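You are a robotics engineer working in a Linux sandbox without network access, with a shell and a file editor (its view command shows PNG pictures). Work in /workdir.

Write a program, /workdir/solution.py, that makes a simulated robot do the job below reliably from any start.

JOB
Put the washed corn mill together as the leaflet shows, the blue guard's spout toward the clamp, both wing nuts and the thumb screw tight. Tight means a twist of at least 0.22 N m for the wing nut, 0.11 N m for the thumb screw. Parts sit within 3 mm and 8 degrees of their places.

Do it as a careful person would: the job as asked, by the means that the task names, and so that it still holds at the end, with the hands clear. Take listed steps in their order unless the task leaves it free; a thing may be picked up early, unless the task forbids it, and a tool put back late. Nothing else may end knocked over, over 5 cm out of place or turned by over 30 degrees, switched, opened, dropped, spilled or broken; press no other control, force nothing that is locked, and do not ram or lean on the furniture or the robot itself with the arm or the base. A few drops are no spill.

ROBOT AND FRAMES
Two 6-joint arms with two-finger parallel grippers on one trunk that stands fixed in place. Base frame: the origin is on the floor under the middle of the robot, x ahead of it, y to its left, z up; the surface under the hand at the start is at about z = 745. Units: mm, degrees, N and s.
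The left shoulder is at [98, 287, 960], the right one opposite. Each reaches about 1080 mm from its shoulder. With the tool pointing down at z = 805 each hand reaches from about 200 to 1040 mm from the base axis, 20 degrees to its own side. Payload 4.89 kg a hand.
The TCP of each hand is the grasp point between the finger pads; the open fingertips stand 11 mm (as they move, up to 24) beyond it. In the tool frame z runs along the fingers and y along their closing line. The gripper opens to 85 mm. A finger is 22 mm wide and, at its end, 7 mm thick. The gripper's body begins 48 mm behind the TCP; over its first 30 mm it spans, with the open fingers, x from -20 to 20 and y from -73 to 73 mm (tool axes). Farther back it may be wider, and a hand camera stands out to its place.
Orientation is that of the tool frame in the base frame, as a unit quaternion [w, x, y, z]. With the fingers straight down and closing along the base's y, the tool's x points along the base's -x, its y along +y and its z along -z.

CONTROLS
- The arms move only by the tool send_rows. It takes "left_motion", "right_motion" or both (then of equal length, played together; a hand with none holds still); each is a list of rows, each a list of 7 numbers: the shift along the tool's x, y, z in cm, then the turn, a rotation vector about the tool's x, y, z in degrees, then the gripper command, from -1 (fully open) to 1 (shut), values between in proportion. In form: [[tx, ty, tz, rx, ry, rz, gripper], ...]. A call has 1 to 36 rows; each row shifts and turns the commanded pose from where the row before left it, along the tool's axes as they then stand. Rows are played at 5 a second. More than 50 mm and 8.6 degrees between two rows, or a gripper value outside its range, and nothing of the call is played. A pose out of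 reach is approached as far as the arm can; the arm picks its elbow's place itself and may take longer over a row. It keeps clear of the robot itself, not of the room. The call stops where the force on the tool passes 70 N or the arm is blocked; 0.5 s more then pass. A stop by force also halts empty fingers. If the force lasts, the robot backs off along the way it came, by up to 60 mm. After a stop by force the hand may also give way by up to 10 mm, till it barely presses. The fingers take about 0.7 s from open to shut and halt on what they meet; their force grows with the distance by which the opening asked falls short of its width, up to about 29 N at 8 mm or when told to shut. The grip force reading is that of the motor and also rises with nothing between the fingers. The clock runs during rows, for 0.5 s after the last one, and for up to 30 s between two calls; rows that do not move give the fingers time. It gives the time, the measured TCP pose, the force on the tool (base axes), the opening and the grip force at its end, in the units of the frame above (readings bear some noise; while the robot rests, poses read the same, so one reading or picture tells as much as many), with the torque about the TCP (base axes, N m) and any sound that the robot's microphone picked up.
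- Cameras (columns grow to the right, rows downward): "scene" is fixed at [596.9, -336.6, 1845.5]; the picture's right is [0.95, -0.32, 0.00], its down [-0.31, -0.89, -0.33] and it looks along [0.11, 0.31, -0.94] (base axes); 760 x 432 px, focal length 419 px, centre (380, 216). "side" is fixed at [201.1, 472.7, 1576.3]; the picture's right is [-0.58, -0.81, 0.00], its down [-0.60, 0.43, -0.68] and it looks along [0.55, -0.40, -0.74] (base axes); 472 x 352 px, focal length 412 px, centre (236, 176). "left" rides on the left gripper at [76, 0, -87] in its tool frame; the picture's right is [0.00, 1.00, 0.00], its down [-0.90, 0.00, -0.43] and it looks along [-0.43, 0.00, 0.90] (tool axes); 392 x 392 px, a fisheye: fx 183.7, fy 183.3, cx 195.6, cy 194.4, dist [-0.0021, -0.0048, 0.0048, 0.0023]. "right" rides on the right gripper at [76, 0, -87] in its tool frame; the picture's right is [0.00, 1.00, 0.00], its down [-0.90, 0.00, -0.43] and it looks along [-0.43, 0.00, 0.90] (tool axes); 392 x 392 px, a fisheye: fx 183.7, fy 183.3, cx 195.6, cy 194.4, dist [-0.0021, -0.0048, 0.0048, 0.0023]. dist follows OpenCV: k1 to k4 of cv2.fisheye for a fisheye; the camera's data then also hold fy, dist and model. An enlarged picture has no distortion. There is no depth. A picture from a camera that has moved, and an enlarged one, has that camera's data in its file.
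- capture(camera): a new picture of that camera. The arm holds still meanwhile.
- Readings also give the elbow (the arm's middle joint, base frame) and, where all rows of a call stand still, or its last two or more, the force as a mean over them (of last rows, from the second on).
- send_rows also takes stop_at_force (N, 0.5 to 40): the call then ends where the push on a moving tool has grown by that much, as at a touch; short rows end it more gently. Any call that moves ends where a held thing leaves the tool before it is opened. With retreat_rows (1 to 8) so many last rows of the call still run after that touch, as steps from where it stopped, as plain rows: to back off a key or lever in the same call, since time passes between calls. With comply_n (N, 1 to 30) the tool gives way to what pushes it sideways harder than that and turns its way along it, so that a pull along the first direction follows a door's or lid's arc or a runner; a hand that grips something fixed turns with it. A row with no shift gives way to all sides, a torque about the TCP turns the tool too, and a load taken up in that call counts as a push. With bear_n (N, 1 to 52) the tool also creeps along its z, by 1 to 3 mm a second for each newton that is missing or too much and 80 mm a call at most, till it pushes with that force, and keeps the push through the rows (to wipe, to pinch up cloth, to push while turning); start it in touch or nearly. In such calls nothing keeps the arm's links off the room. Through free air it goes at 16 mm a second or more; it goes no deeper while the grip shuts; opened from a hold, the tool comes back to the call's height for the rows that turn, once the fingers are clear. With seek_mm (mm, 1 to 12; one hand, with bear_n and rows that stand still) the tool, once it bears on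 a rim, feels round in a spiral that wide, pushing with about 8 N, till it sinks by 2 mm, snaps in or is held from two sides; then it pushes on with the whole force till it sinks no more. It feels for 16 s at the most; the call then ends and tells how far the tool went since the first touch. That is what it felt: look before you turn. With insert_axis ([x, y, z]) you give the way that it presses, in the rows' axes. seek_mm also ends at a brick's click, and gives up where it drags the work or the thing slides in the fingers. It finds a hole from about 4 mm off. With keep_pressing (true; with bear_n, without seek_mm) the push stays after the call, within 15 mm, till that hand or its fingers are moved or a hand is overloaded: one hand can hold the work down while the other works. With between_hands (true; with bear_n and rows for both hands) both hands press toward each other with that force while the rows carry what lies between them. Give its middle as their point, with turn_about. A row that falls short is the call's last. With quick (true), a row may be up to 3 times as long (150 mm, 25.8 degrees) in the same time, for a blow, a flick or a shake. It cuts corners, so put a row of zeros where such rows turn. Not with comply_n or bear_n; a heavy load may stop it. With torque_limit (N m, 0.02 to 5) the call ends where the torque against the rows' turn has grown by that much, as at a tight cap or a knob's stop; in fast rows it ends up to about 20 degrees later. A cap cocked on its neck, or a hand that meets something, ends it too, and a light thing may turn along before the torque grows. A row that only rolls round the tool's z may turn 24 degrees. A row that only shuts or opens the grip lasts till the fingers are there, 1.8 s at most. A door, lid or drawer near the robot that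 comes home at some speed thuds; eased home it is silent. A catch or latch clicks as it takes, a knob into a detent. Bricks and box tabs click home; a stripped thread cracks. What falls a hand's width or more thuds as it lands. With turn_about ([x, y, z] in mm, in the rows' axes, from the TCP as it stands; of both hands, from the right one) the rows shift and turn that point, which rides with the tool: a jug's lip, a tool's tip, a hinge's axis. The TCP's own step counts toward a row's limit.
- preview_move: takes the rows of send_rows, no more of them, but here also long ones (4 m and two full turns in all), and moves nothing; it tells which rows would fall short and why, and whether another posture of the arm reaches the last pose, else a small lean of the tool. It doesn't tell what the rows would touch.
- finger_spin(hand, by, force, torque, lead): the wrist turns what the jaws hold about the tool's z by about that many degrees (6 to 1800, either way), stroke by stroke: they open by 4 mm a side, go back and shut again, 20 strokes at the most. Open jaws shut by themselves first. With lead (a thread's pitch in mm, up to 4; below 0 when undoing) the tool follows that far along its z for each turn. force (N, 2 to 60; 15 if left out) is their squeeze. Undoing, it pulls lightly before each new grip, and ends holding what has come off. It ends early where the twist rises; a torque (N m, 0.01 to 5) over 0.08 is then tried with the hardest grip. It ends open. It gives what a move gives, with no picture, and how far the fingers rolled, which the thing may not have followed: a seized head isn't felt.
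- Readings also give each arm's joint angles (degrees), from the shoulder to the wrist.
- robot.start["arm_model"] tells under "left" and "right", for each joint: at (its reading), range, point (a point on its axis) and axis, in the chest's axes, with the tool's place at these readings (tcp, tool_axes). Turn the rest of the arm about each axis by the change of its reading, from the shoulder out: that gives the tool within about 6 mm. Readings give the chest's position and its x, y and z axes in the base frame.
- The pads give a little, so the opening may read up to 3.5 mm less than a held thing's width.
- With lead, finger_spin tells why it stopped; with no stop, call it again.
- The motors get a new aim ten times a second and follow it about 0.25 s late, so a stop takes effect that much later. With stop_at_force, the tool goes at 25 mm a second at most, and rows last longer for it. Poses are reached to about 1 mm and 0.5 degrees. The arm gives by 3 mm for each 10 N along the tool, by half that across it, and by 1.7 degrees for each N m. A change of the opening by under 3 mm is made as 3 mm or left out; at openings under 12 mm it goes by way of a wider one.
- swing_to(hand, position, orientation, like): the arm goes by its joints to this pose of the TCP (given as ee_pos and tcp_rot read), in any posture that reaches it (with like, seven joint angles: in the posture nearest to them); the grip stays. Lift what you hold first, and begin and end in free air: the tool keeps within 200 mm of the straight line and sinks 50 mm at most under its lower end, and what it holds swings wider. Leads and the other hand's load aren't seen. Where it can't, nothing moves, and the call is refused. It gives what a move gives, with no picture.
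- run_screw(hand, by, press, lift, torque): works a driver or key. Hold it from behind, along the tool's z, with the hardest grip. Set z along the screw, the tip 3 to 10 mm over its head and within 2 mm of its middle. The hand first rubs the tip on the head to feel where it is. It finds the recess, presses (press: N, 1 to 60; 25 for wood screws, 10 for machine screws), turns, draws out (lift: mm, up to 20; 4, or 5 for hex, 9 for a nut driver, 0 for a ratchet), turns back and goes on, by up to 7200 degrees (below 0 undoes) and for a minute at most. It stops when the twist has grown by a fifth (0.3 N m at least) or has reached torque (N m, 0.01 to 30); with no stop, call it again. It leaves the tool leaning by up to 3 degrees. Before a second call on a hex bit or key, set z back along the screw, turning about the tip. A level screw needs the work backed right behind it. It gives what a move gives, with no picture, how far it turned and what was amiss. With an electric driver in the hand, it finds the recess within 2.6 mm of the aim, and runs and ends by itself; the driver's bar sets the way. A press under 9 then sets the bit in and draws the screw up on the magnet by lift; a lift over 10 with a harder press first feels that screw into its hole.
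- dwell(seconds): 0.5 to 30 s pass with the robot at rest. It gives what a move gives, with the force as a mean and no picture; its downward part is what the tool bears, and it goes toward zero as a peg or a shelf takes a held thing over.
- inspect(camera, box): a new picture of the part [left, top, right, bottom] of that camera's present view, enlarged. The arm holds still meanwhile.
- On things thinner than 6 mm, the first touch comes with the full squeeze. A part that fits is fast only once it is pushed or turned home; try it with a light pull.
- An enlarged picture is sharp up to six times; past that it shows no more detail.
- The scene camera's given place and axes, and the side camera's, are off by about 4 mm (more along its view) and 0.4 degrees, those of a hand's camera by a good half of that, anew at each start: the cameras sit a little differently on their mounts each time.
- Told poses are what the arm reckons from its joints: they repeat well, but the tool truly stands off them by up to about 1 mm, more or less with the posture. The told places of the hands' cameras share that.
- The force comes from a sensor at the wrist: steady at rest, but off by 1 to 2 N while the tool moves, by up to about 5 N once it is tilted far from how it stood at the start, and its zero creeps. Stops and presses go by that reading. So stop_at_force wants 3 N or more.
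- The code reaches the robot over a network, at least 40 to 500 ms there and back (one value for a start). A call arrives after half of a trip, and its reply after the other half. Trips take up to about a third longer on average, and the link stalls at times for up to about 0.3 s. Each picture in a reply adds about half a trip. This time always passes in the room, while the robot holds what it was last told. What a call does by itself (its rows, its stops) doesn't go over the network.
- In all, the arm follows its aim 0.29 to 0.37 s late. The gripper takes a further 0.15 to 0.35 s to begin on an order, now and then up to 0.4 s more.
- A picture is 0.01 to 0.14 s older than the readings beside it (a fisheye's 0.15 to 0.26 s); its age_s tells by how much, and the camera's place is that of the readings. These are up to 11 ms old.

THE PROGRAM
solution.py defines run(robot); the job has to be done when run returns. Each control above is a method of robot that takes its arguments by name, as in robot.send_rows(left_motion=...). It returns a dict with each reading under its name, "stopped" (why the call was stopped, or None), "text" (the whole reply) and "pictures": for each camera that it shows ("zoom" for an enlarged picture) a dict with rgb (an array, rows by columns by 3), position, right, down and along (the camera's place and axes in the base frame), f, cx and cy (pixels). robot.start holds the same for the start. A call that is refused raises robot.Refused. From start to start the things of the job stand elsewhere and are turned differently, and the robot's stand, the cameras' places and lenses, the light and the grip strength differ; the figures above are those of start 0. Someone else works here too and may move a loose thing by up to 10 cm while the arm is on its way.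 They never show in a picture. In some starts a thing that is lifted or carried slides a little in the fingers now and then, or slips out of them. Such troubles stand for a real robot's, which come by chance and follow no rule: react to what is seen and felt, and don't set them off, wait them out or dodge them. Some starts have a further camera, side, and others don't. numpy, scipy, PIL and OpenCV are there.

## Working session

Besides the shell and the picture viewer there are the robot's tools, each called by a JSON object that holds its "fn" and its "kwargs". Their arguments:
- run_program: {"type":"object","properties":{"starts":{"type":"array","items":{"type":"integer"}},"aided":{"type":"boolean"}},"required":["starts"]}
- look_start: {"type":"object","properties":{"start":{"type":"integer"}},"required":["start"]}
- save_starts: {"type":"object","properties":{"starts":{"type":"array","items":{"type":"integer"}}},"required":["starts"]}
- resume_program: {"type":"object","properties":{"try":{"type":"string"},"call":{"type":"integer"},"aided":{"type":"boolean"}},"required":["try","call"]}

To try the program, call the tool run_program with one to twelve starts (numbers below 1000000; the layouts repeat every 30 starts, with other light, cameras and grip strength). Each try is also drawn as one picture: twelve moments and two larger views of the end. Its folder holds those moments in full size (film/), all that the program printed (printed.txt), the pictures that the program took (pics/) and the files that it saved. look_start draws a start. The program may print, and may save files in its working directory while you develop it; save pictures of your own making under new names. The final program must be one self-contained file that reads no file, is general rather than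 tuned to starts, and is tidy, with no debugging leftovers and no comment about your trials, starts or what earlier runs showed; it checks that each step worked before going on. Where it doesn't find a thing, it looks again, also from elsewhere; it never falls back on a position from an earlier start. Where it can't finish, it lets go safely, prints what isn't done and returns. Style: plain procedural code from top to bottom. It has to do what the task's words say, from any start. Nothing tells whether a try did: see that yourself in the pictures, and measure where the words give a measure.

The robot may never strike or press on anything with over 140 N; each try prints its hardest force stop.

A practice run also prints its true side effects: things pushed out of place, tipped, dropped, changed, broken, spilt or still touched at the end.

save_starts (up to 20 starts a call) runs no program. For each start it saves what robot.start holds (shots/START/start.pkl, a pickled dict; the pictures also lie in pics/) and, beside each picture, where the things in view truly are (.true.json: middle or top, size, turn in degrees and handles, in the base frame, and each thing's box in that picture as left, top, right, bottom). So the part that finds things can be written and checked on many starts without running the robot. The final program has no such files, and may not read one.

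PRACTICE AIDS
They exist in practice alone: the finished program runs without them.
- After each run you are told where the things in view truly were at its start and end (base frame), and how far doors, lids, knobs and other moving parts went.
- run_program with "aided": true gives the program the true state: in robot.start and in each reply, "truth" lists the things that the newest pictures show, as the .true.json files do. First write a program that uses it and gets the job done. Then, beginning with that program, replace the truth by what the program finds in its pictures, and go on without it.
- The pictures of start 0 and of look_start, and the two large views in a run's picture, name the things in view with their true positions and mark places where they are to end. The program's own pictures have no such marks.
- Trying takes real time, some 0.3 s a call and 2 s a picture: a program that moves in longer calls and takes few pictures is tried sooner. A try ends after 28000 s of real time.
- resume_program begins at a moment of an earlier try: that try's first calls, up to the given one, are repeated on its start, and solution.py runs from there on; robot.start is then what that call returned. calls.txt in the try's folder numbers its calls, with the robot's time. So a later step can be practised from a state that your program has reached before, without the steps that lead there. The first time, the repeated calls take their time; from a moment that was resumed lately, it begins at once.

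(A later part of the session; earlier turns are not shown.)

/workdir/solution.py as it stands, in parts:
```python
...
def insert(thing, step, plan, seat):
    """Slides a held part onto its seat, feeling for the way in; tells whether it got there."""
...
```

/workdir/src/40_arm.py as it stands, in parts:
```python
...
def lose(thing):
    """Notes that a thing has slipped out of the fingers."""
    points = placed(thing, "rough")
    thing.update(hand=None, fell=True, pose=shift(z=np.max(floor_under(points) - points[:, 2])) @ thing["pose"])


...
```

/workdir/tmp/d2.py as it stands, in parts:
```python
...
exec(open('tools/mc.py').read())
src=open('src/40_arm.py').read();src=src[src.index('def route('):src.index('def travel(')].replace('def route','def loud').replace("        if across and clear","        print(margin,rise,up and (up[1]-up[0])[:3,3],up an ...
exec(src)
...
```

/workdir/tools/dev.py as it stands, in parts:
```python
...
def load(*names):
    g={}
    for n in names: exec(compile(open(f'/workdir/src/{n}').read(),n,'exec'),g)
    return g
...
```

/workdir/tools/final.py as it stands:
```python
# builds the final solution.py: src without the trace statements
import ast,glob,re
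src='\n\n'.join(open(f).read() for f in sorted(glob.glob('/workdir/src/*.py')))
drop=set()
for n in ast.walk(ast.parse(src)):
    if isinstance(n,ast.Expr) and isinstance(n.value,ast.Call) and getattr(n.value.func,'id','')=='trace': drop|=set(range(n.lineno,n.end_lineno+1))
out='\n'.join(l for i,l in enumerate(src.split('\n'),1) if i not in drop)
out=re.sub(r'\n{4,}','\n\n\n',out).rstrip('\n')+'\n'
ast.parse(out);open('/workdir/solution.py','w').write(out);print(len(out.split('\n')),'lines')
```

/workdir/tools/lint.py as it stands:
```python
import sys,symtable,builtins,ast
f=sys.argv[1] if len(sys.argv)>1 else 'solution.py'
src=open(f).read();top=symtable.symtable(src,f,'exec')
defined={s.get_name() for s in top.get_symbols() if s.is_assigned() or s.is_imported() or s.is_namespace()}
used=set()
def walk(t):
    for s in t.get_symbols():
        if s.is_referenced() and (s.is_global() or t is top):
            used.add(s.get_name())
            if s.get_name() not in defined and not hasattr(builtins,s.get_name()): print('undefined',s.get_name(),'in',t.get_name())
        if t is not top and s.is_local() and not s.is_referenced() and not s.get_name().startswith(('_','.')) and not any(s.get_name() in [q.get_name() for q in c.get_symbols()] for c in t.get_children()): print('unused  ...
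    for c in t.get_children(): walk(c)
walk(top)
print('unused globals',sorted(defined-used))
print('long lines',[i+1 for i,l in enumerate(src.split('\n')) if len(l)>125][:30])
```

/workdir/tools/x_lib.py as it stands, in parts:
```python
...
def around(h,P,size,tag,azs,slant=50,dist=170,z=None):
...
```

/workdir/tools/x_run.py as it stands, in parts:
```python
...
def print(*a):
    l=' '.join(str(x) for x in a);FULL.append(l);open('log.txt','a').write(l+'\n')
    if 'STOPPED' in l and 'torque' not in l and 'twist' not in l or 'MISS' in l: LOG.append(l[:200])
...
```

{"fn": "run_program", "kwargs": {"starts": [125,126,127,128,129,130]}}

```text
start 125: the program ran to its end; ended at 1539 s after 785 calls; force stops 0; side effects: none; picture: runs/058_start125/film.png
truly, at the start (base frame, mm): mill body middle [757.0, -101.0, 826.0], turned 57.0 degrees; auger middle [975.0, -378.0, 812.0], turned 90.0 degrees; ring burr middle [678.0, 316.0, 758.0], turned -155.0 degrees; hub burr middle [770.0, 282.0, 763.0], turned 119.0 degrees; meal guard middle [795.0, 115.0, 765.0], turned 180.0 degrees; thrust ring middle [785.0, -476.0, 757.0], turned 121.0 degrees; mill spring middle [917.0, -504.0, 761.0], turned -36.0 degrees; thrust cup middle [939.0, -243.0, 760.0], turned 30.0 degrees; mill yoke middle [955.0, 235.0, 779.0], turned 32.0 degrees; spacer sleeve middle [639.0, 235.0, 753.0], turned 90.0 degrees; fibre washer middle [705.0, 180.0, 766.0], turned -90.0 degrees; spacer sleeve middle [849.0, 223.0, 769.0], turned -87.0 degrees; fibre washer middle [705.0, 120.0, 766.0], turned -90.0 degrees; mill hopper middle [730.0, -329.0, 796.0], turned 90.0 degrees; wing nut middle [852.0, 303.0, 764.0], turned -67.0 degrees; wing nut middle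 [882.0, 105.0, 764.0], turned 45.0 degrees
truly, at the end (base frame, mm): mill body middle [752.0, -95.0, 826.0], turned 120.0 degrees; auger middle [728.0, -53.0, 824.0], turned 104.0 degrees; ring burr middle [728.0, -54.0, 843.0], turned 179.0 degrees; hub burr middle [728.0, -52.0, 857.0], turned 107.0 degrees; meal guard middle [733.0, -62.0, 850.0], turned 120.0 degrees; thrust ring middle [729.0, -52.0, 870.0], turned 98.0 degrees; mill spring middle [728.0, -52.0, 880.0], turned 45.0 degrees; thrust cup middle [729.0, -52.0, 893.0], turned 15.0 degrees; mill yoke middle [728.0, -54.0, 894.0], turned -60.0 degrees; spacer sleeve middle [796.0, -15.0, 854.0], turned 50.0 degrees; fibre washer middle [660.0, -93.0, 881.0], turned -105.0 degrees; spacer sleeve middle [660.0, -92.0, 854.0], turned -103.0 degrees; fibre washer middle [795.0, -16.0, 881.0], turned -92.0 degrees; mill hopper middle [687.0, 17.0, 807.0], turned -136.0 degrees; wing nut middle [660.0, -92.0, 893.0], turned -54.0 degrees; wing nut middle [795.0, -15.0, 893.0], turned -38.0 degrees
Fitted: auger
Fitted: ring burr
Fitted: hub burr
Fitted: guard
Fitted: thrust ring
Fitted: spring
Fitted: cup
Fitted: sleeve
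Fitted: sleeve
Fitted: yoke
Fitted: washer
Fitted: washer
Fitted: wing nut
Fitted: wing nut
Fitted: thumb screw
Fitted: hopper

start 126: the program ran to its end; ended at 1538 s after 831 calls; force stops 0; side effects: none; picture: runs/058_start126/film.png
truly, at the start (base frame, mm): mill body middle [865.0, -52.0, 826.0], turned -90.0 degrees; auger middle [1016.0, -344.0, 768.0], turned 148.0 degrees; ring burr middle [842.0, 322.0, 758.0], turned -30.0 degrees; hub burr middle [746.0, 344.0, 763.0], turned -175.0 degrees; meal guard middle [840.0, 149.0, 765.0], turned -104.0 degrees; thrust ring middle [782.0, -435.0, 757.0], turned -147.0 degrees; mill spring middle [873.0, -416.0, 761.0], turned -177.0 degrees; thrust cup middle [800.0, -239.0, 760.0], turned -103.0 degrees; mill yoke middle [980.0, 220.0, 779.0], turned 0.0 degrees; spacer sleeve middle [779.0, 273.0, 769.0], turned 8.0 degrees; fibre washer middle [755.0, 180.0, 766.0], turned -90.0 degrees; spacer sleeve middle [719.0, -72.0, 769.0], turned 57.0 degrees; fibre washer middle [755.0, 120.0, 766.0], turned -90.0 degrees; mill hopper middle [780.0, -329.0, 796.0], turned 90.0 degrees; wing nut middle [919.0, 232.0, 764.0], turned 79.0 degrees; wing nut middle [1054.0, 201.0, 755.0], turned -163.0 degrees
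truly, at the end (base frame, mm): mill body middle [847.0, -35.0, 826.0], turned 150.0 degrees; auger middle [805.0, -11.0, 824.0], turned 8.0 degrees; ring burr middle [805.0, -12.0, 843.0], turned -30.0 degrees; hub burr middle [805.0, -11.0, 857.0], turned 101.0 degrees; meal guard middle [813.0, -16.0, 850.0], turned 150.0 degrees; thrust ring middle [805.0, -11.0, 870.0], turned -95.0 degrees; mill spring middle [804.0, -10.0, 880.0], turned -137.0 degrees; thrust cup middle [805.0, -12.0, 893.0], turned -117.0 degrees; mill yoke middle [805.0, -11.0, 894.0], turned -30.0 degrees; spacer sleeve middle [766.0, -79.0, 854.0], turned -2.0 degrees; fibre washer middle [766.0, -79.0, 881.0], turned -95.0 degrees; spacer sleeve middle [844.0, 56.0, 854.0], turned 66.0 degrees; fibre washer middle [844.0, 56.0, 881.0], turned -82.0 degrees; mill hopper middle [735.0, 29.0, 807.0], turned 53.0 degrees; wing nut middle [844.0, 57.0, 893.0], turned -34.0 degrees; wing nut middle [766.0, -79.0, 893.0], turned 156.0 degrees
Fitted: auger
Fitted: ring burr
Fitted: hub burr
Fitted: guard
Fitted: thrust ring
Fitted: spring
Fitted: cup
Fitted: sleeve
Fitted: sleeve
Fitted: yoke
Fitted: washer
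Fitted: washer
Fitted: wing nut
Fitted: wing nut
Fitted: thumb screw
Fitted: hopper

start 127: the program ran to its end; ended at 1505 s after 795 calls; force stops 0; side effects: none; picture: runs/058_start127/film.png
truly, at the start (base frame, mm): mill body middle [786.0, -20.0, 826.0], turned 133.0 degrees; auger middle [691.0, -310.0, 768.0], turned -141.0 degrees; ring burr middle [785.0, 400.0, 758.0], turned -90.0 degrees; hub burr middle [785.0, 310.0, 763.0], turned -90.0 degrees; meal guard middle [830.0, 185.0, 765.0], turned 81.0 degrees; thrust ring middle [821.0, -414.0, 757.0], turned -106.0 degrees; mill spring middle [836.0, -312.0, 761.0], turned -74.0 degrees; thrust cup middle [1034.0, -293.0, 751.0], turned -175.0 degrees; mill yoke middle [968.0, 354.0, 777.0], turned 106.0 degrees; spacer sleeve middle [668.0, 338.0, 769.0], turned 168.0 degrees; fibre washer middle [705.0, 280.0, 766.0], turned -90.0 degrees; spacer sleeve middle [676.0, 391.0, 769.0], turned -83.0 degrees; fibre washer middle [705.0, 220.0, 766.0], turned -90.0 degrees; mill hopper middle [730.0, -229.0, 796.0], turned 90.0 degrees; wing nut middle [895.0, 450.0, 759.0], turned -88.0 degrees; wing nut middle [867.0, 265.0, 764.0], turned 28.0 degrees
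truly, at the end (base frame, mm): mill body middle [786.0, -20.0, 826.0], turned 132.0 degrees; auger middle [753.0, 16.0, 824.0], turned 118.0 degrees; ring burr middle [753.0, 16.0, 843.0], turned -108.0 degrees; hub burr middle [753.0, 16.0, 857.0], turned -148.0 degrees; meal guard middle [761.0, 8.0, 850.0], turned 133.0 degrees; thrust ring middle [754.0, 16.0, 870.0], turned -58.0 degrees; mill spring middle [753.0, 16.0, 880.0], turned -47.0 degrees; thrust cup middle [753.0, 16.0, 893.0], turned -102.0 degrees; mill yoke middle [755.0, 16.0, 894.0], turned 132.0 degrees; spacer sleeve middle [812.0, 68.0, 854.0], turned 140.0 degrees; fibre washer middle [812.0, 68.0, 881.0], turned -112.0 degrees; spacer sleeve middle [695.0, -36.0, 854.0], turned -119.0 degrees; fibre washer middle [696.0, -36.0, 881.0], turned -108.0 degrees; mill hopper middle [700.0, 76.0, 807.0], turned -11.0 degrees; wing nut middle [812.0, 68.0, 893.0], turned 138.0 degrees; wing nut middle [696.0, -36.0, 893.0], turned -41.0 degrees
Fitted: auger
Fitted: ring burr
Fitted: hub burr
Fitted: guard
Fitted: thrust ring
Fitted: spring
Fitted: cup
Fitted: sleeve
Fitted: sleeve
Fitted: yoke
Fitted: washer
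Fitted: washer
Fitted: wing nut
Fitted: wing nut
Fitted: thumb screw
Fitted: hopper

start 128: the program ran to its end; ended at 1551 s after 812 calls; force stops 0; side effects: none; picture: runs/058_start128/film.png
truly, at the start (base frame, mm): mill body middle [813.0, -16.0, 826.0], turned 8.0 degrees; auger middle [952.0, -363.0, 769.0], turned -135.0 degrees; ring burr middle [738.0, 381.0, 758.0], turned -99.0 degrees; hub burr middle [785.0, 310.0, 763.0], turned -90.0 degrees; meal guard middle [881.0, 225.0, 765.0], turned 1.0 degrees; thrust ring middle [825.0, -414.0, 757.0], turned -22.0 degrees; mill spring middle [778.0, -358.0, 761.0], turned -154.0 degrees; thrust cup middle [658.0, -126.0, 758.0], turned -98.0 degrees; mill yoke middle [963.0, 410.0, 777.0], turned 46.0 degrees; spacer sleeve middle [670.0, 373.0, 769.0], turned 162.0 degrees; fibre washer middle [705.0, 280.0, 766.0], turned -90.0 degrees; spacer sleeve middle [804.0, 467.0, 753.0], turned 179.0 degrees; fibre washer middle [705.0, 220.0, 766.0], turned -90.0 degrees; mill hopper middle [730.0, -229.0, 796.0], turned 90.0 degrees; wing nut middle [856.0, 311.0, 764.0], turned -120.0 degrees; wing nut middle [1004.0, 257.0, 755.0], turned -102.0 degrees
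truly, at the end (base frame, mm): mill body middle [749.0, 45.0, 826.0], turned -43.0 degrees; auger middle [784.0, 13.0, 824.0], turned 113.0 degrees; ring burr middle [784.0, 13.0, 843.0], turned -103.0 degrees; hub burr middle [785.0, 13.0, 857.0], turned -67.0 degrees; meal guard middle [776.0, 20.0, 850.0], turned -44.0 degrees; thrust ring middle [784.0, 13.0, 870.0], turned 41.0 degrees; mill spring middle [784.0, 14.0, 880.0], turned -131.0 degrees; thrust cup middle [784.0, 12.0, 893.0], turned -87.0 degrees; mill yoke middle [784.0, 13.0, 894.0], turned -43.0 degrees; spacer sleeve middle [731.0, -44.0, 854.0], turned 129.0 degrees; fibre washer middle [838.0, 69.0, 881.0], turned -98.0 degrees; spacer sleeve middle [838.0, 69.0, 854.0], turned 140.0 degrees; fibre washer middle [731.0, -43.0, 881.0], turned -107.0 degrees; mill hopper middle [844.0, -43.0, 807.0], turned 66.0 degrees; wing nut middle [838.0, 69.0, 893.0], turned 144.0 degrees; wing nut middle [731.0, -44.0, 893.0], turned -140.0 degrees
Fitted: auger
Fitted: ring burr
Fitted: hub burr
Fitted: guard
Fitted: thrust ring
Fitted: spring
Fitted: cup
Fitted: sleeve
Fitted: sleeve
Fitted: yoke
Fitted: washer
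Fitted: washer
Fitted: wing nut
Fitted: wing nut
Fitted: thumb screw
Fitted: hopper

start 129: the program ran to its end; ended at 1551 s after 795 calls; force stops 0; side effects: none; picture: runs/058_start129/film.png
truly, at the start (base frame, mm): mill body middle [836.0, -21.0, 826.0], turned -1.0 degrees; auger middle [827.0, -159.0, 769.0], turned 107.0 degrees; ring burr middle [902.0, 385.0, 758.0], turned -49.0 degrees; hub burr middle [884.0, 271.0, 763.0], turned -89.0 degrees; meal guard middle [896.0, 177.0, 765.0], turned -179.0 degrees; thrust ring middle [1017.0, -357.0, 757.0], turned 140.0 degrees; mill spring middle [963.0, -390.0, 761.0], turned -28.0 degrees; thrust cup middle [1067.0, -337.0, 760.0], turned 158.0 degrees; mill yoke middle [1048.0, 377.0, 779.0], turned -13.0 degrees; spacer sleeve middle [828.0, 398.0, 769.0], turned -30.0 degrees; fibre washer middle [804.0, 240.0, 766.0], turned -89.0 degrees; spacer sleeve middle [831.0, 340.0, 769.0], turned 156.0 degrees; fibre washer middle [805.0, 180.0, 766.0], turned -89.0 degrees; mill hopper middle [837.0, -269.0, 796.0], turned 91.0 degrees; wing nut middle [961.0, 348.0, 764.0], turned -89.0 degrees; wing nut middle [940.0, 244.0, 764.0], turned 76.0 degrees
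truly, at the end (base frame, mm): mill body middle [840.0, -40.0, 826.0], turned 146.0 degrees; auger middle [799.0, -13.0, 824.0], turned -80.0 degrees; ring burr middle [800.0, -13.0, 843.0], turned -94.0 degrees; hub burr middle [799.0, -13.0, 857.0], turned -83.0 degrees; meal guard middle [808.0, -19.0, 850.0], turned 146.0 degrees; thrust ring middle [799.0, -13.0, 870.0], turned 158.0 degrees; mill spring middle [798.0, -14.0, 880.0], turned -5.0 degrees; thrust cup middle [799.0, -12.0, 893.0], turned -130.0 degrees; mill yoke middle [801.0, -13.0, 894.0], turned -34.0 degrees; spacer sleeve middle [843.0, 52.0, 854.0], turned -49.0 degrees; fibre washer middle [757.0, -78.0, 881.0], turned -97.0 degrees; spacer sleeve middle [757.0, -78.0, 854.0], turned 119.0 degrees; fibre washer middle [843.0, 52.0, 881.0], turned -93.0 degrees; mill hopper middle [733.0, 32.0, 807.0], turned 41.0 degrees; wing nut middle [757.0, -78.0, 893.0], turned 140.0 degrees; wing nut middle [843.0, 52.0, 893.0], turned -40.0 degrees
Fitted: auger
Fitted: ring burr
Fitted: hub burr
Fitted: guard
Fitted: thrust ring
Fitted: spring
Fitted: cup
Fitted: sleeve
Fitted: sleeve
Fitted: yoke
Fitted: washer
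Fitted: washer
Fitted: wing nut
Fitted: wing nut
Fitted: thumb screw
Fitted: hopper

start 130: the program ran to its end; ended at 1639 s after 804 calls; force stops 0; side effects: none; picture: runs/058_start130/film.png
truly, at the start (base frame, mm): mill body middle [815.0, -2.0, 826.0], turned -90.0 degrees; auger middle [686.0, -94.0, 769.0], turned 158.0 degrees; ring burr middle [757.0, 375.0, 758.0], turned 1.0 degrees; hub burr middle [785.0, 293.0, 763.0], turned -13.0 degrees; meal guard middle [795.0, 165.0, 765.0], turned -180.0 degrees; thrust ring middle [855.0, -451.0, 757.0], turned -113.0 degrees; mill spring middle [760.0, -427.0, 761.0], turned 153.0 degrees; thrust cup middle [1023.0, -309.0, 751.0], turned 34.0 degrees; mill yoke middle [977.0, 286.0, 777.0], turned 117.0 degrees; spacer sleeve middle [885.0, 415.0, 753.0], turned -1.0 degrees; fibre washer middle [705.0, 230.0, 766.0], turned -90.0 degrees; spacer sleeve middle [688.0, 411.0, 753.0], turned -3.0 degrees; fibre washer middle [705.0, 170.0, 766.0], turned -90.0 degrees; mill hopper middle [730.0, -279.0, 796.0], turned 90.0 degrees; wing nut middle [813.0, 372.0, 764.0], turned -1.0 degrees; wing nut middle [922.0, 146.0, 764.0], turned 95.0 degrees
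truly, at the end (base frame, mm): mill body middle [842.0, -24.0, 826.0], turned 150.0 degrees; auger middle [800.0, -1.0, 824.0], turned 108.0 degrees; ring burr middle [801.0, -1.0, 843.0], turned -30.0 degrees; hub burr middle [801.0, 0.0, 857.0], turned -71.0 degrees; meal guard middle [810.0, -6.0, 850.0], turned 151.0 degrees; thrust ring middle [801.0, -1.0, 870.0], turned -45.0 degrees; mill spring middle [800.0, 0.0, 880.0], turned -176.0 degrees; thrust cup middle [801.0, -1.0, 893.0], turned 42.0 degrees; mill yoke middle [801.0, 0.0, 894.0], turned 150.0 degrees; spacer sleeve middle [762.0, -68.0, 854.0], turned -129.0 degrees; fibre washer middle [839.0, 67.0, 881.0], turned -20.0 degrees; spacer sleeve middle [839.0, 67.0, 854.0], turned -127.0 degrees; fibre washer middle [762.0, -69.0, 881.0], turned -103.0 degrees; mill hopper middle [730.0, 40.0, 807.0], turned 46.0 degrees; wing nut middle [839.0, 67.0, 893.0], turned -34.0 degrees; wing nut middle [762.0, -68.0, 893.0], turned -37.0 degrees
Fitted: auger
Fitted: ring burr
Fitted: hub burr
Fitted: guard
Fitted: thrust ring
Fitted: spring
Fitted: cup
Fitted: sleeve
Fitted: sleeve
Fitted: yoke
Fitted: washer
Fitted: washer
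Fitted: wing nut
Fitted: wing nut
Fitted: thumb screw
Fitted: hopper
```

```bash
cd /workdir; cp solution.py tmp/solution_058.py; ls runs/058_start125 runs/058_start125/film; cat > tools/ends.py <<'EOF'
# the last check pictures of the thumb screw and the last pictures of each final run
import sys,glob,re,cv2,numpy as np
rows=[]
for run in sorted(glob.glob('/workdir/runs/%s_*'%sys.argv[1])):
    calls=[l.split() for l in open(run+'/calls.txt') if re.match(r'\d+ ',l)]
    P=sorted(glob.glob(run+'/pics/*_zoom.png'),key=lambda f:int(f.split('/')[-1].split('_')[0]))
    ims=[cv2.resize(cv2.imread(f),(210,210),interpolation=cv2.INTER_AREA) for f in P[-int(sys.argv[2]):][:7]]
    cv2.putText(ims[0],run[-3:],(3,200),0,.6,(0,255,255),2);rows.append(np.hstack(ims))
cv2.imwrite('/workdir/tmp/a.png',np.vstack(rows))
EOF
./py tools/ends.py 058 14; grep -c . runs/058_*/calls.txt; grep -hv " send_rows$\| inspect$" runs/058_start125/calls.txt | head
```

```text
runs/058_start125:
calls.txt
film
film.png
pics
printed.txt
solution.py

runs/058_start125/film:
00_0s.png
01_32s.png
02_75s.png
03_151s.png
04_256s.png
05_358s.png
06_517s.png
07_716s.png
08_932s.png
09_1156s.png
10_1357s.png
11_1539s.png
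runs/058_start125/calls.txt:785
runs/058_start126/calls.txt:831
runs/058_start127/calls.txt:795
runs/058_start128/calls.txt:812
runs/058_start129/calls.txt:795
runs/058_start130/calls.txt:804
24 32.1 s capture
```

View /workdir/tmp/a.png

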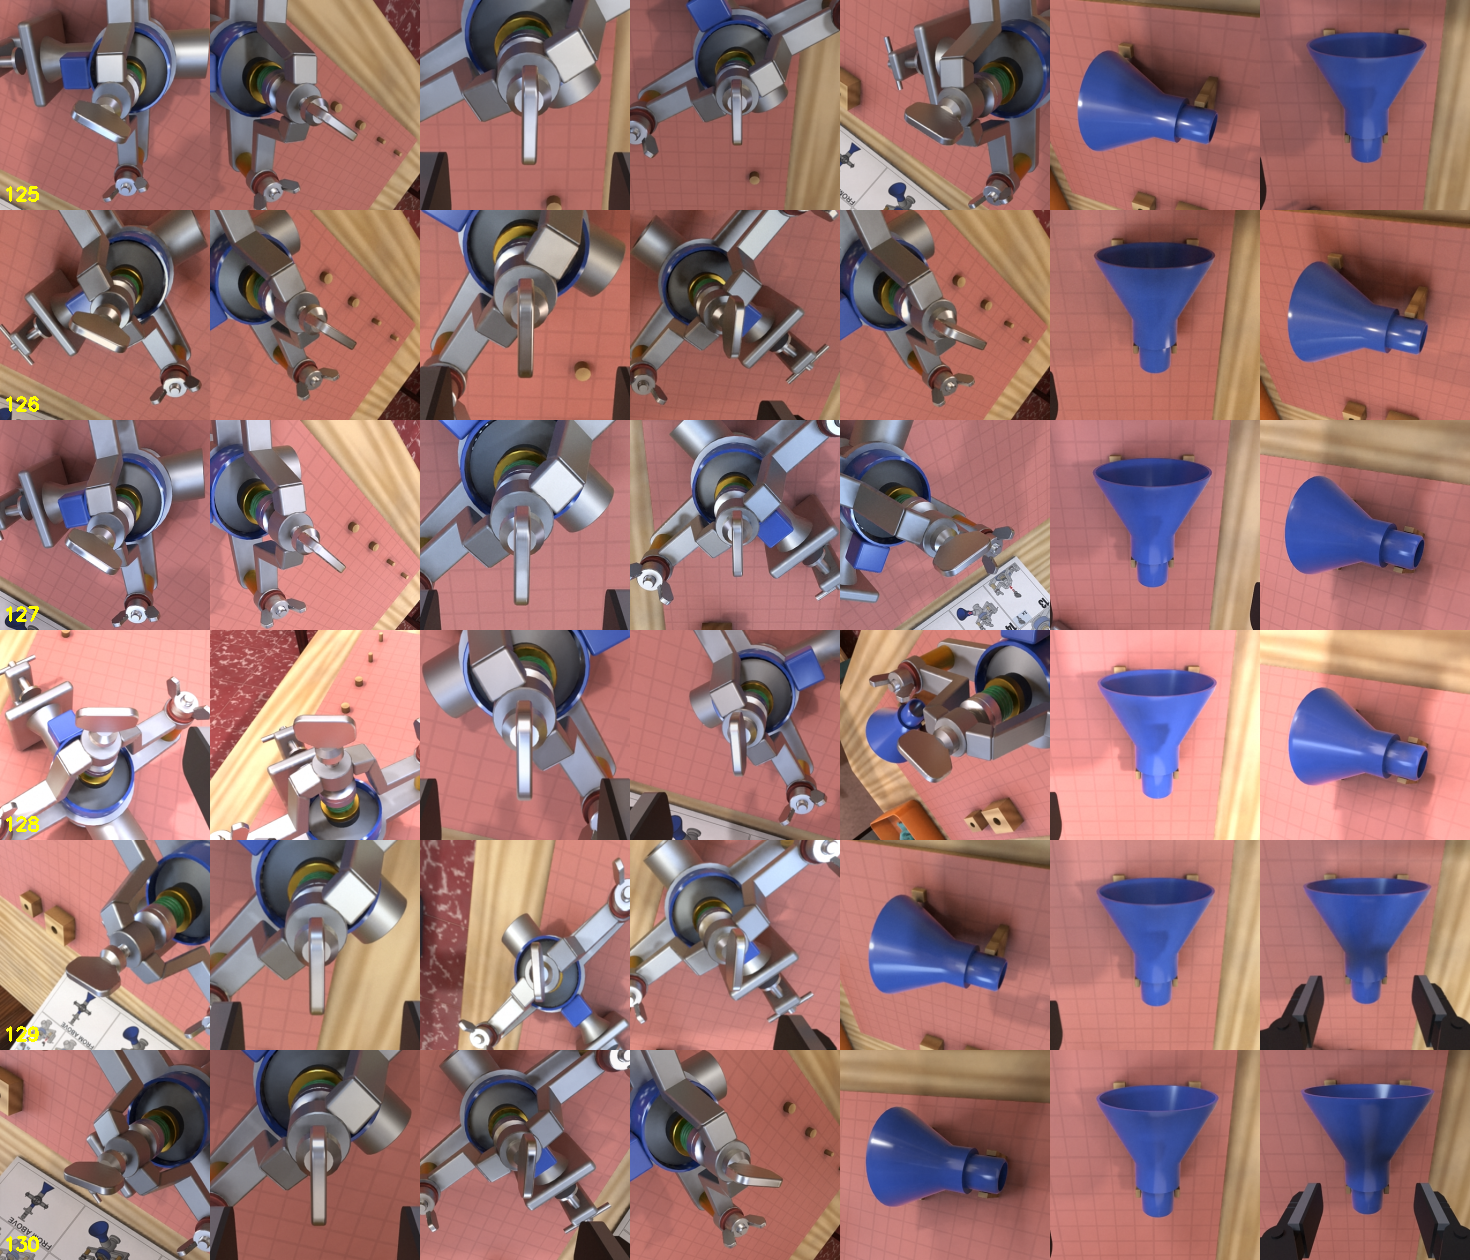

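View /workdir/runs/058_start130/film.png

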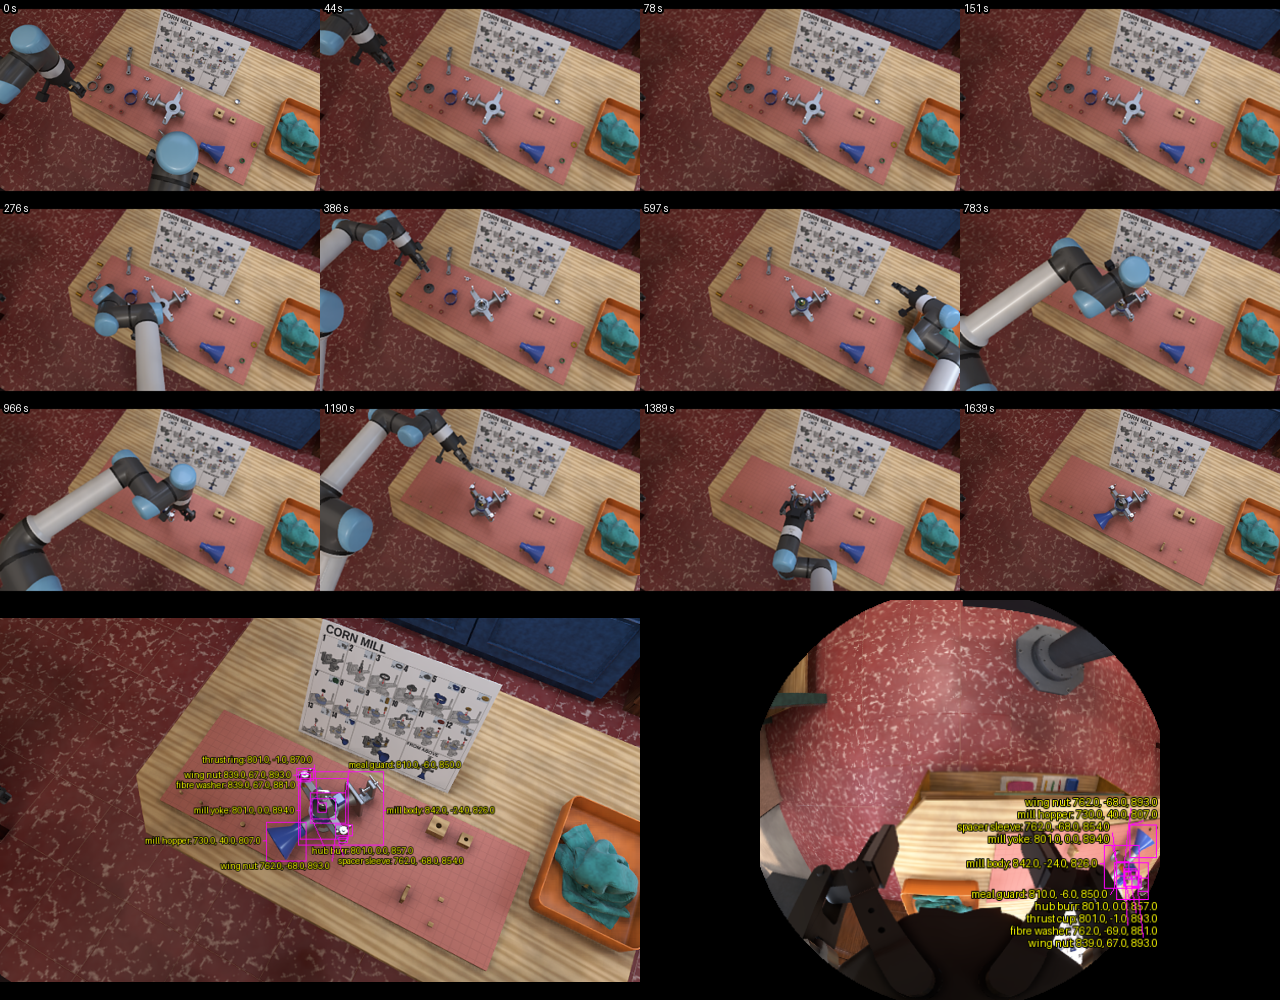

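```bash
cd /workdir; cat > tmp/ed.py <<'EOF'
import sys;sys.path.insert(0,'tools');from sub import sub
sub('src/40_arm.py',('''    """Notes that a thing has slipped out of the fingers."""
''','''    """Notes that a thing has slipped out of the fingers."""
    print("Slipped out of the fingers:", thing["name"])
'''))
EOF
./py tmp/ed.py; ./py tools/final.py; ./py tools/lint.py; diff solution.py tmp/solution_058.py
```

```text
2066 lines
unused local normal in make_model
unused local wing in wing_nut_solids
unused local edges in edge_distances
unused local across in edge_distances
unused local grid in edge_offsets
unused local skip in obstacles
unused local a in by_joints
unused local b in by_joints
unused local T in genexpr
unused local thing in covered
unused local near in covered
unused local side in worth
unused local here in look_at
unused local in_sight in sight
unused local points in mat_colour
unused local point in grasps
unused local core in caught
unused local tree in free_rests
unused local pads in in_hand
unused local thing in lambda
unused local hands in lambda
unused local A in plan_nudge
unused local middle in misfit
unused globals ['run']
long lines []
708d707
<     print("Slipped out of the fingers:", thing["name"])
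```

{"fn": "run_program", "kwargs": {"starts": [131,132,133,134,135,136]}}

```text
start 131: the program ran to its end; ended at 1712 s after 814 calls; force stops 0; side effects: none; picture: runs/059_start131/film.png
truly, at the start (base frame, mm): mill body middle [862.0, -248.0, 826.0], turned 8.0 degrees; auger middle [980.0, -543.0, 812.0], turned 22.0 degrees; ring burr middle [756.0, 217.0, 758.0], turned 174.0 degrees; hub burr middle [833.0, 135.0, 763.0], turned 101.0 degrees; meal guard middle [806.0, 19.0, 765.0], turned 70.0 degrees; thrust ring middle [783.0, -554.0, 757.0], turned -64.0 degrees; mill spring middle [921.0, -593.0, 761.0], turned -80.0 degrees; thrust cup middle [710.0, -304.0, 760.0], turned 46.0 degrees; mill yoke middle [930.0, 120.0, 779.0], turned 0.0 degrees; spacer sleeve middle [693.0, 197.0, 769.0], turned -177.0 degrees; fibre washer middle [705.0, 80.0, 766.0], turned -90.0 degrees; spacer sleeve middle [641.0, 233.0, 753.0], turned 65.0 degrees; fibre washer middle [705.0, 20.0, 766.0], turned -90.0 degrees; mill hopper middle [730.0, -429.0, 796.0], turned 90.0 degrees; wing nut middle [855.0, 250.0, 759.0], turned -72.0 degrees; wing nut middle [883.0, 31.0, 764.0], turned 121.0 degrees
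truly, at the end (base frame, mm): mill body middle [731.0, -186.0, 826.0], turned 134.0 degrees; auger middle [697.0, -151.0, 824.0], turned 14.0 degrees; ring burr middle [697.0, -151.0, 843.0], turned 134.0 degrees; hub burr middle [697.0, -151.0, 857.0], turned 105.0 degrees; meal guard middle [705.0, -158.0, 850.0], turned 135.0 degrees; thrust ring middle [697.0, -151.0, 870.0], turned -138.0 degrees; mill spring middle [696.0, -151.0, 880.0], turned -48.0 degrees; thrust cup middle [697.0, -151.0, 893.0], turned 51.0 degrees; mill yoke middle [698.0, -151.0, 894.0], turned -46.0 degrees; spacer sleeve middle [641.0, -206.0, 854.0], turned 140.0 degrees; fibre washer middle [753.0, -97.0, 881.0], turned -100.0 degrees; spacer sleeve middle [753.0, -96.0, 854.0], turned -37.0 degrees; fibre washer middle [641.0, -205.0, 881.0], turned -115.0 degrees; mill hopper middle [640.0, -93.0, 807.0], turned -100.0 degrees; wing nut middle [753.0, -97.0, 893.0], turned 127.0 degrees; wing nut middle [641.0, -206.0, 893.0], turned 112.0 degrees
Fitted: auger
Fitted: ring burr
Fitted: hub burr
Fitted: guard
Fitted: thrust ring
Fitted: spring
Fitted: cup
Fitted: sleeve
Fitted: sleeve
Fitted: yoke
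Fitted: washer
Fitted: washer
Fitted: wing nut
Fitted: wing nut
Fitted: thumb screw
Fitted: hopper

start 132: the program ran to its end; ended at 1144 s after 494 calls; force stops 0; side effects: none; picture: runs/059_start132/film.png
truly, at the start (base frame, mm): mill body middle [755.0, -47.0, 826.0], turned 5.0 degrees; auger middle [764.0, -262.0, 769.0], turned 57.0 degrees; ring burr middle [752.0, 344.0, 757.0], turned -97.0 degrees; hub burr middle [785.0, 210.0, 763.0], turned -90.0 degrees; meal guard middle [795.0, 115.0, 765.0], turned 180.0 degrees; thrust ring middle [864.0, -473.0, 757.0], turned -149.0 degrees; mill spring middle [726.0, -423.0, 761.0], turned -32.0 degrees; thrust cup middle [880.0, -212.0, 760.0], turned 34.0 degrees; mill yoke middle [962.0, 285.0, 779.0], turned 171.0 degrees; spacer sleeve middle [854.0, 330.0, 769.0], turned 168.0 degrees; fibre washer middle [705.0, 180.0, 766.0], turned -90.0 degrees; spacer sleeve middle [849.0, 234.0, 769.0], turned 144.0 degrees; fibre washer middle [705.0, 120.0, 766.0], turned -90.0 degrees; mill hopper middle [730.0, -329.0, 796.0], turned 90.0 degrees; wing nut middle [723.0, 252.0, 764.0], turned 19.0 degrees; wing nut middle [904.0, 92.0, 764.0], turned -15.0 degrees
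truly, at the end (base frame, mm): mill body middle [743.0, -7.0, 826.0], turned -27.0 degrees; auger middle [785.0, -28.0, 824.0], turned -165.0 degrees; ring burr middle [786.0, -28.0, 843.0], turned -147.0 degrees; hub burr middle [785.0, -28.0, 857.0], turned -78.0 degrees; meal guard middle [776.0, -23.0, 850.0], turned -27.0 degrees; thrust ring middle [785.0, -29.0, 870.0], turned -111.0 degrees; mill spring middle [705.0, -185.0, 764.0], turned 65.0 degrees; thrust cup middle [807.0, -71.0, 760.0], turned -11.0 degrees; mill yoke middle [962.0, 285.0, 779.0], turned 171.0 degrees; spacer sleeve middle [854.0, 330.0, 769.0], turned 168.0 degrees; fibre washer middle [705.0, 180.0, 766.0], turned -90.0 degrees; spacer sleeve middle [849.0, 234.0, 769.0], turned 144.0 degrees; fibre washer middle [705.0, 120.0, 766.0], turned -90.0 degrees; mill hopper middle [730.0, -329.0, 796.0], turned 90.0 degrees; wing nut middle [723.0, 252.0, 764.0], turned 19.0 degrees; wing nut middle [904.0, 92.0, 764.0], turned -15.0 degrees
Fitted: auger
Fitted: ring burr
Fitted: hub burr
Fitted: guard
Fitted: thrust ring
Fitted: spring
Slipped out of the fingers: cup
Stopped: the cup could not be found. Not done: cup, sleeve, sleeve, yoke, washer, washer, wing nut, wing nut, thumb screw, hopper

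start 133: the program ran to its end; ended at 755 s after 419 calls; force stops 0; side effects: none; picture: runs/059_start133/film.png
truly, at the start (base frame, mm): mill body middle [738.0, -195.0, 826.0], turned -163.0 degrees; auger middle [980.0, -494.0, 812.0], turned 3.0 degrees; ring burr middle [660.0, 188.0, 757.0], turned 51.0 degrees; hub burr middle [763.0, 179.0, 763.0], turned -12.0 degrees; meal guard middle [818.0, 19.0, 765.0], turned 179.0 degrees; thrust ring middle [748.0, -536.0, 757.0], turned -49.0 degrees; mill spring middle [897.0, -514.0, 761.0], turned -42.0 degrees; thrust cup middle [1023.0, -449.0, 751.0], turned 92.0 degrees; mill yoke middle [930.0, 120.0, 779.0], turned 0.0 degrees; spacer sleeve middle [808.0, 270.0, 753.0], turned 9.0 degrees; fibre washer middle [705.0, 80.0, 766.0], turned -90.0 degrees; spacer sleeve middle [839.0, 210.0, 769.0], turned -84.0 degrees; fibre washer middle [705.0, 20.0, 766.0], turned -90.0 degrees; mill hopper middle [730.0, -429.0, 796.0], turned 90.0 degrees; wing nut middle [870.0, 154.0, 764.0], turned 109.0 degrees; wing nut middle [1043.0, 80.0, 755.0], turned 27.0 degrees
truly, at the end (base frame, mm): mill body middle [731.0, -186.0, 826.0], turned 135.0 degrees; auger middle [698.0, -153.0, 824.0], turned 17.0 degrees; ring burr middle [697.0, -152.0, 843.0], turned 15.0 degrees; hub burr middle [698.0, -153.0, 857.0], turned -72.0 degrees; meal guard middle [705.0, -159.0, 850.0], turned 135.0 degrees; thrust ring middle [697.0, -153.0, 870.0], turned 8.0 degrees; mill spring middle [698.0, -153.0, 880.0], turned -63.0 degrees; thrust cup middle [1023.0, -449.0, 751.0], turned 92.0 degrees; mill yoke middle [930.0, 120.0, 779.0], turned 0.0 degrees; spacer sleeve middle [808.0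, 270.0, 753.0], turned 9.0 degrees; fibre washer middle [705.0, 80.0, 766.0], turned -90.0 degrees; spacer sleeve middle [839.0, 210.0, 769.0], turned -84.0 degrees; fibre washer middle [705.0, 20.0, 766.0], turned -90.0 degrees; mill hopper middle [730.0, -429.0, 796.0], turned 90.0 degrees; wing nut middle [870.0, 154.0, 764.0], turned 109.0 degrees; wing nut middle [1043.0, 80.0, 755.0], turned 27.0 degrees
Fitted: auger
Fitted: ring burr
Fitted: hub burr
Fitted: guard
Fitted: thrust ring
Fitted: spring
Stopped: the cup could not be found. Not done: cup, sleeve, sleeve, yoke, washer, washer, wing nut, wing nut, thumb screw, hopper

start 134: the program ran to its end; ended at 1651 s after 854 calls; force stops 0; side effects: none; picture: runs/059_start134/film.png
truly, at the start (base frame, mm): mill body middle [860.0, -74.0, 826.0], turned 89.0 degrees; auger middle [723.0, -152.0, 769.0], turned -103.0 degrees; ring burr middle [795.0, 311.0, 758.0], turned -91.0 degrees; hub burr middle [793.0, 221.0, 763.0], turned -91.0 degrees; meal guard middle [831.0, 97.0, 765.0], turned -154.0 degrees; thrust ring middle [872.0, -469.0, 757.0], turned -30.0 degrees; mill spring middle [773.0, -461.0, 761.0], turned -8.0 degrees; thrust cup middle [862.0, -237.0, 760.0], turned -111.0 degrees; mill yoke middle [957.0, 320.0, 779.0], turned 178.0 degrees; spacer sleeve middle [651.0, 315.0, 753.0], turned -93.0 degrees; fibre washer middle [713.0, 192.0, 766.0], turned -91.0 degrees; spacer sleeve middle [689.0, 263.0, 769.0], turned -137.0 degrees; fibre washer middle [712.0, 132.0, 766.0], turned -91.0 degrees; mill hopper middle [730.0, -318.0, 796.0], turned 89.0 degrees; wing nut middle [862.0, 223.0, 764.0], turned -74.0 degrees; wing nut middle [955.0, 121.0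, 764.0], turned -7.0 degrees
truly, at the end (base frame, mm): mill body middle [795.0, -75.0, 826.0], turned 134.0 degrees; auger middle [761.0, -41.0, 824.0], turned -150.0 degrees; ring burr middle [760.0, -40.0, 843.0], turned -106.0 degrees; hub burr middle [760.0, -41.0, 857.0], turned -151.0 degrees; meal guard middle [767.0, -48.0, 850.0], turned 134.0 degrees; thrust ring middle [761.0, -42.0, 870.0], turned -10.0 degrees; mill spring middle [760.0, -42.0, 880.0], turned 41.0 degrees; thrust cup middle [760.0, -41.0, 893.0], turned -99.0 degrees; mill yoke middle [760.0, -41.0, 894.0], turned 134.0 degrees; spacer sleeve middle [705.0, -95.0, 854.0], turned -167.0 degrees; fibre washer middle [817.0, 13.0, 881.0], turned -64.0 degrees; spacer sleeve middle [817.0, 14.0, 854.0], turned -145.0 degrees; fibre washer middle [705.0, -95.0, 881.0], turned -91.0 degrees; mill hopper middle [705.0, 18.0, 807.0], turned 0.0 degrees; wing nut middle [817.0, 14.0, 893.0], turned -53.0 degrees; wing nut middle [705.0, -95.0, 893.0], turned -53.0 degrees
Slipped out of the fingers: auger
Fitted: auger
Fitted: ring burr
Fitted: hub burr
Fitted: guard
Fitted: thrust ring
Fitted: spring
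Fitted: cup
Fitted: sleeve
Fitted: sleeve
Fitted: yoke
Fitted: washer
Fitted: washer
Fitted: wing nut
Fitted: wing nut
Fitted: thumb screw
Fitted: hopper

start 135: the program ran to its end; ended at 1822 s after 839 calls; force stops 0; side effects: none; picture: runs/059_start135/film.png
truly, at the start (base frame, mm): mill body middle [815.0, -2.0, 826.0], turned -90.0 degrees; auger middle [890.0, -161.0, 769.0], turned -73.0 degrees; ring burr middle [785.0, 350.0, 758.0], turned -90.0 degrees; hub burr middle [785.0, 260.0, 763.0], turned -90.0 degrees; meal guard middle [795.0, 165.0, 765.0], turned 180.0 degrees; thrust ring middle [720.0, -411.0, 757.0], turned 143.0 degrees; mill spring middle [871.0, -461.0, 761.0], turned -86.0 degrees; thrust cup middle [693.0, -180.0, 760.0], turned -78.0 degrees; mill yoke middle [926.0, 305.0, 779.0], turned -9.0 degrees; spacer sleeve middle [726.0, 361.0, 769.0], turned -157.0 degrees; fibre washer middle [705.0, 230.0, 766.0], turned -90.0 degrees; spacer sleeve middle [718.0, 303.0, 769.0], turned -138.0 degrees; fibre washer middle [705.0, 170.0, 766.0], turned -90.0 degrees; mill hopper middle [730.0, -279.0, 796.0], turned 90.0 degrees; wing nut middle [840.0, 415.0, 752.0], turned 1.0 degrees; wing nut middle [955.0, 123.0, 764.0], turned 127.0 degrees
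truly, at the end (base frame, mm): mill body middle [742.0, 6.0, 826.0], turned -30.0 degrees; auger middle [784.0, -18.0, 824.0], turned 18.0 degrees; ring burr middle [784.0, -18.0, 843.0], turned -92.0 degrees; hub burr middle [785.0, -18.0, 857.0], turned -72.0 degrees; meal guard middle [775.0, -13.0, 850.0], turned -29.0 degrees; thrust ring middle [785.0, -18.0, 870.0], turned 166.0 degrees; mill spring middle [785.0, -17.0, 880.0], turned -14.0 degrees; thrust cup middle [785.0, -18.0, 893.0], turned -48.0 degrees; mill yoke middle [785.0, -18.0, 894.0], turned -30.0 degrees; spacer sleeve middle [745.0, -86.0, 854.0], turned 168.0 degrees; fibre washer middle [823.0, 50.0, 881.0], turned -106.0 degrees; spacer sleeve middle [823.0, 50.0, 854.0], turned 162.0 degrees; fibre washer middle [746.0, -86.0, 881.0], turned -101.0 degrees; mill hopper middle [854.0, -59.0, 807.0], turned 67.0 degrees; wing nut middle [745.0, -86.0, 893.0], turned -142.0 degrees; wing nut middle [823.0, 50.0, 893.0], turned 144.0 degrees
Fitted: auger
Fitted: ring burr
Fitted: hub burr
Fitted: guard
Fitted: thrust ring
Fitted: spring
Fitted: cup
Fitted: sleeve
Fitted: sleeve
Fitted: yoke
Fitted: washer
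Fitted: washer
Fitted: wing nut
Fitted: wing nut
Fitted: thumb screw
Fitted: hopper

start 136: the program ran to its end; ended at 1536 s after 791 calls; force stops 0; side effects: none; picture: runs/059_start136/film.png
truly, at the start (base frame, mm): mill body middle [795.0, -13.0, 826.0], turned -178.0 degrees; auger middle [844.0, -190.0, 769.0], turned 160.0 degrees; ring burr middle [798.0, 368.0, 758.0], turned 54.0 degrees; hub burr middle [785.0, 260.0, 763.0], turned -90.0 degrees; meal guard middle [841.0, 136.0, 765.0], turned -159.0 degrees; thrust ring middle [768.0, -450.0, 757.0], turned -149.0 degrees; mill spring middle [856.0, -422.0, 761.0], turned -164.0 degrees; thrust cup middle [770.0, -175.0, 760.0], turned -34.0 degrees; mill yoke middle [947.0, 347.0, 779.0], turned -149.0 degrees; spacer sleeve middle [735.0, 289.0, 769.0], turned -1.0 degrees; fibre washer middle [705.0, 230.0, 766.0], turned -90.0 degrees; spacer sleeve middle [725.0, 388.0, 769.0], turned -163.0 degrees; fibre washer middle [705.0, 170.0, 766.0], turned -90.0 degrees; mill hopper middle [730.0, -279.0, 796.0], turned 90.0 degrees; wing nut middle [863.0, 335.0, 764.0], turned -90.0 degrees; wing nut middle [863.0, 250.0, 764.0], turned -90.0 degrees
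truly, at the end (base frame, mm): mill body middle [796.0, -17.0, 826.0], turned 179.0 degrees; auger middle [748.0, -15.0, 824.0], turned 134.0 degrees; ring burr middle [748.0, -15.0, 843.0], turned -1.0 degrees; hub burr middle [748.0, -15.0, 857.0], turned -139.0 degrees; meal guard middle [759.0, -15.0, 850.0], turned 180.0 degrees; thrust ring middle [748.0, -16.0, 870.0], turned -115.0 degrees; mill spring middle [749.0, -15.0, 880.0], turned -142.0 degrees; thrust cup middle [748.0, -15.0, 893.0], turned -54.0 degrees; mill yoke middle [749.0, -16.0, 894.0], turned 179.0 degrees; spacer sleeve middle [750.0, 62.0, 854.0], turned -25.0 degrees; fibre washer middle [747.0, -94.0, 881.0], turned -125.0 degrees; spacer sleeve middle [747.0, -94.0, 854.0], turned 157.0 degrees; fibre washer middle [750.0, 63.0, 881.0], turned -94.0 degrees; mill hopper middle [667.0, -14.0, 807.0], turned -74.0 degrees; wing nut middle [747.0, -94.0, 893.0], turned 124.0 degrees; wing nut middle [749.0, 62.0, 893.0], turned -52.0 degrees
Fitted: auger
Fitted: ring burr
Fitted: hub burr
Fitted: guard
Fitted: thrust ring
Fitted: spring
Fitted: cup
Fitted: sleeve
Fitted: sleeve
Fitted: yoke
Fitted: washer
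Fitted: washer
Fitted: wing nut
Fitted: wing nut
Fitted: thumb screw
Fitted: hopper
```

```bash
cd /workdir; cat > tools/around.py <<'EOF'
# crops round a point from all pictures of a run that show it: around.py RUN x y z halfmm first last [max]
import sys,glob,json,cv2,numpy as np
run='/workdir/runs/'+sys.argv[1];p=np.array(sys.argv[2:5],float);half=float(sys.argv[5]);a,b=map(int,sys.argv[6:8]);ims=[]
for f in sorted(glob.glob(run+'/pics/*_zoom.json'),key=lambda f:int(f.split('/')[-1].split('_')[0])):
    n=int(f.split('/')[-1].split('_')[0])
    if not a<=n<=b: continue
    j=json.load(open(f));d=p-j['position'];z=d@j['along']
    if z<30: continue
    u=j['cx']+j['f']*(d@j['right'])/z;v=j['cy']+j['f']*(d@j['down'])/z;im=cv2.imread(f[:-4]+'png')
    if not(5<u<im.shape[1]-5 and 5<v<im.shape[0]-5): continue
    s=int(half*j['f']/z);c=cv2.resize(cv2.getRectSubPix(im,(2*s,2*s),(u,v)),(240,240),interpolation=cv2.INTER_CUBIC)
    cv2.putText(c,str(n),(3,232),0,.55,(0,255,255),2);ims.append(c)
print(len(ims));ims=ims[:int(sys.argv[8]) if len(sys.argv)>8 else 18]
while len(ims)%6: ims.append(ims[0]*0)
cv2.imwrite('/workdir/tmp/a.png',np.vstack([np.hstack(ims[k:k+6]) for k in range(0,len(ims),6)]))
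EOF
./py tools/around.py 059_start133 1023 -449 751 40 0 9999 18
```

```text
17
```

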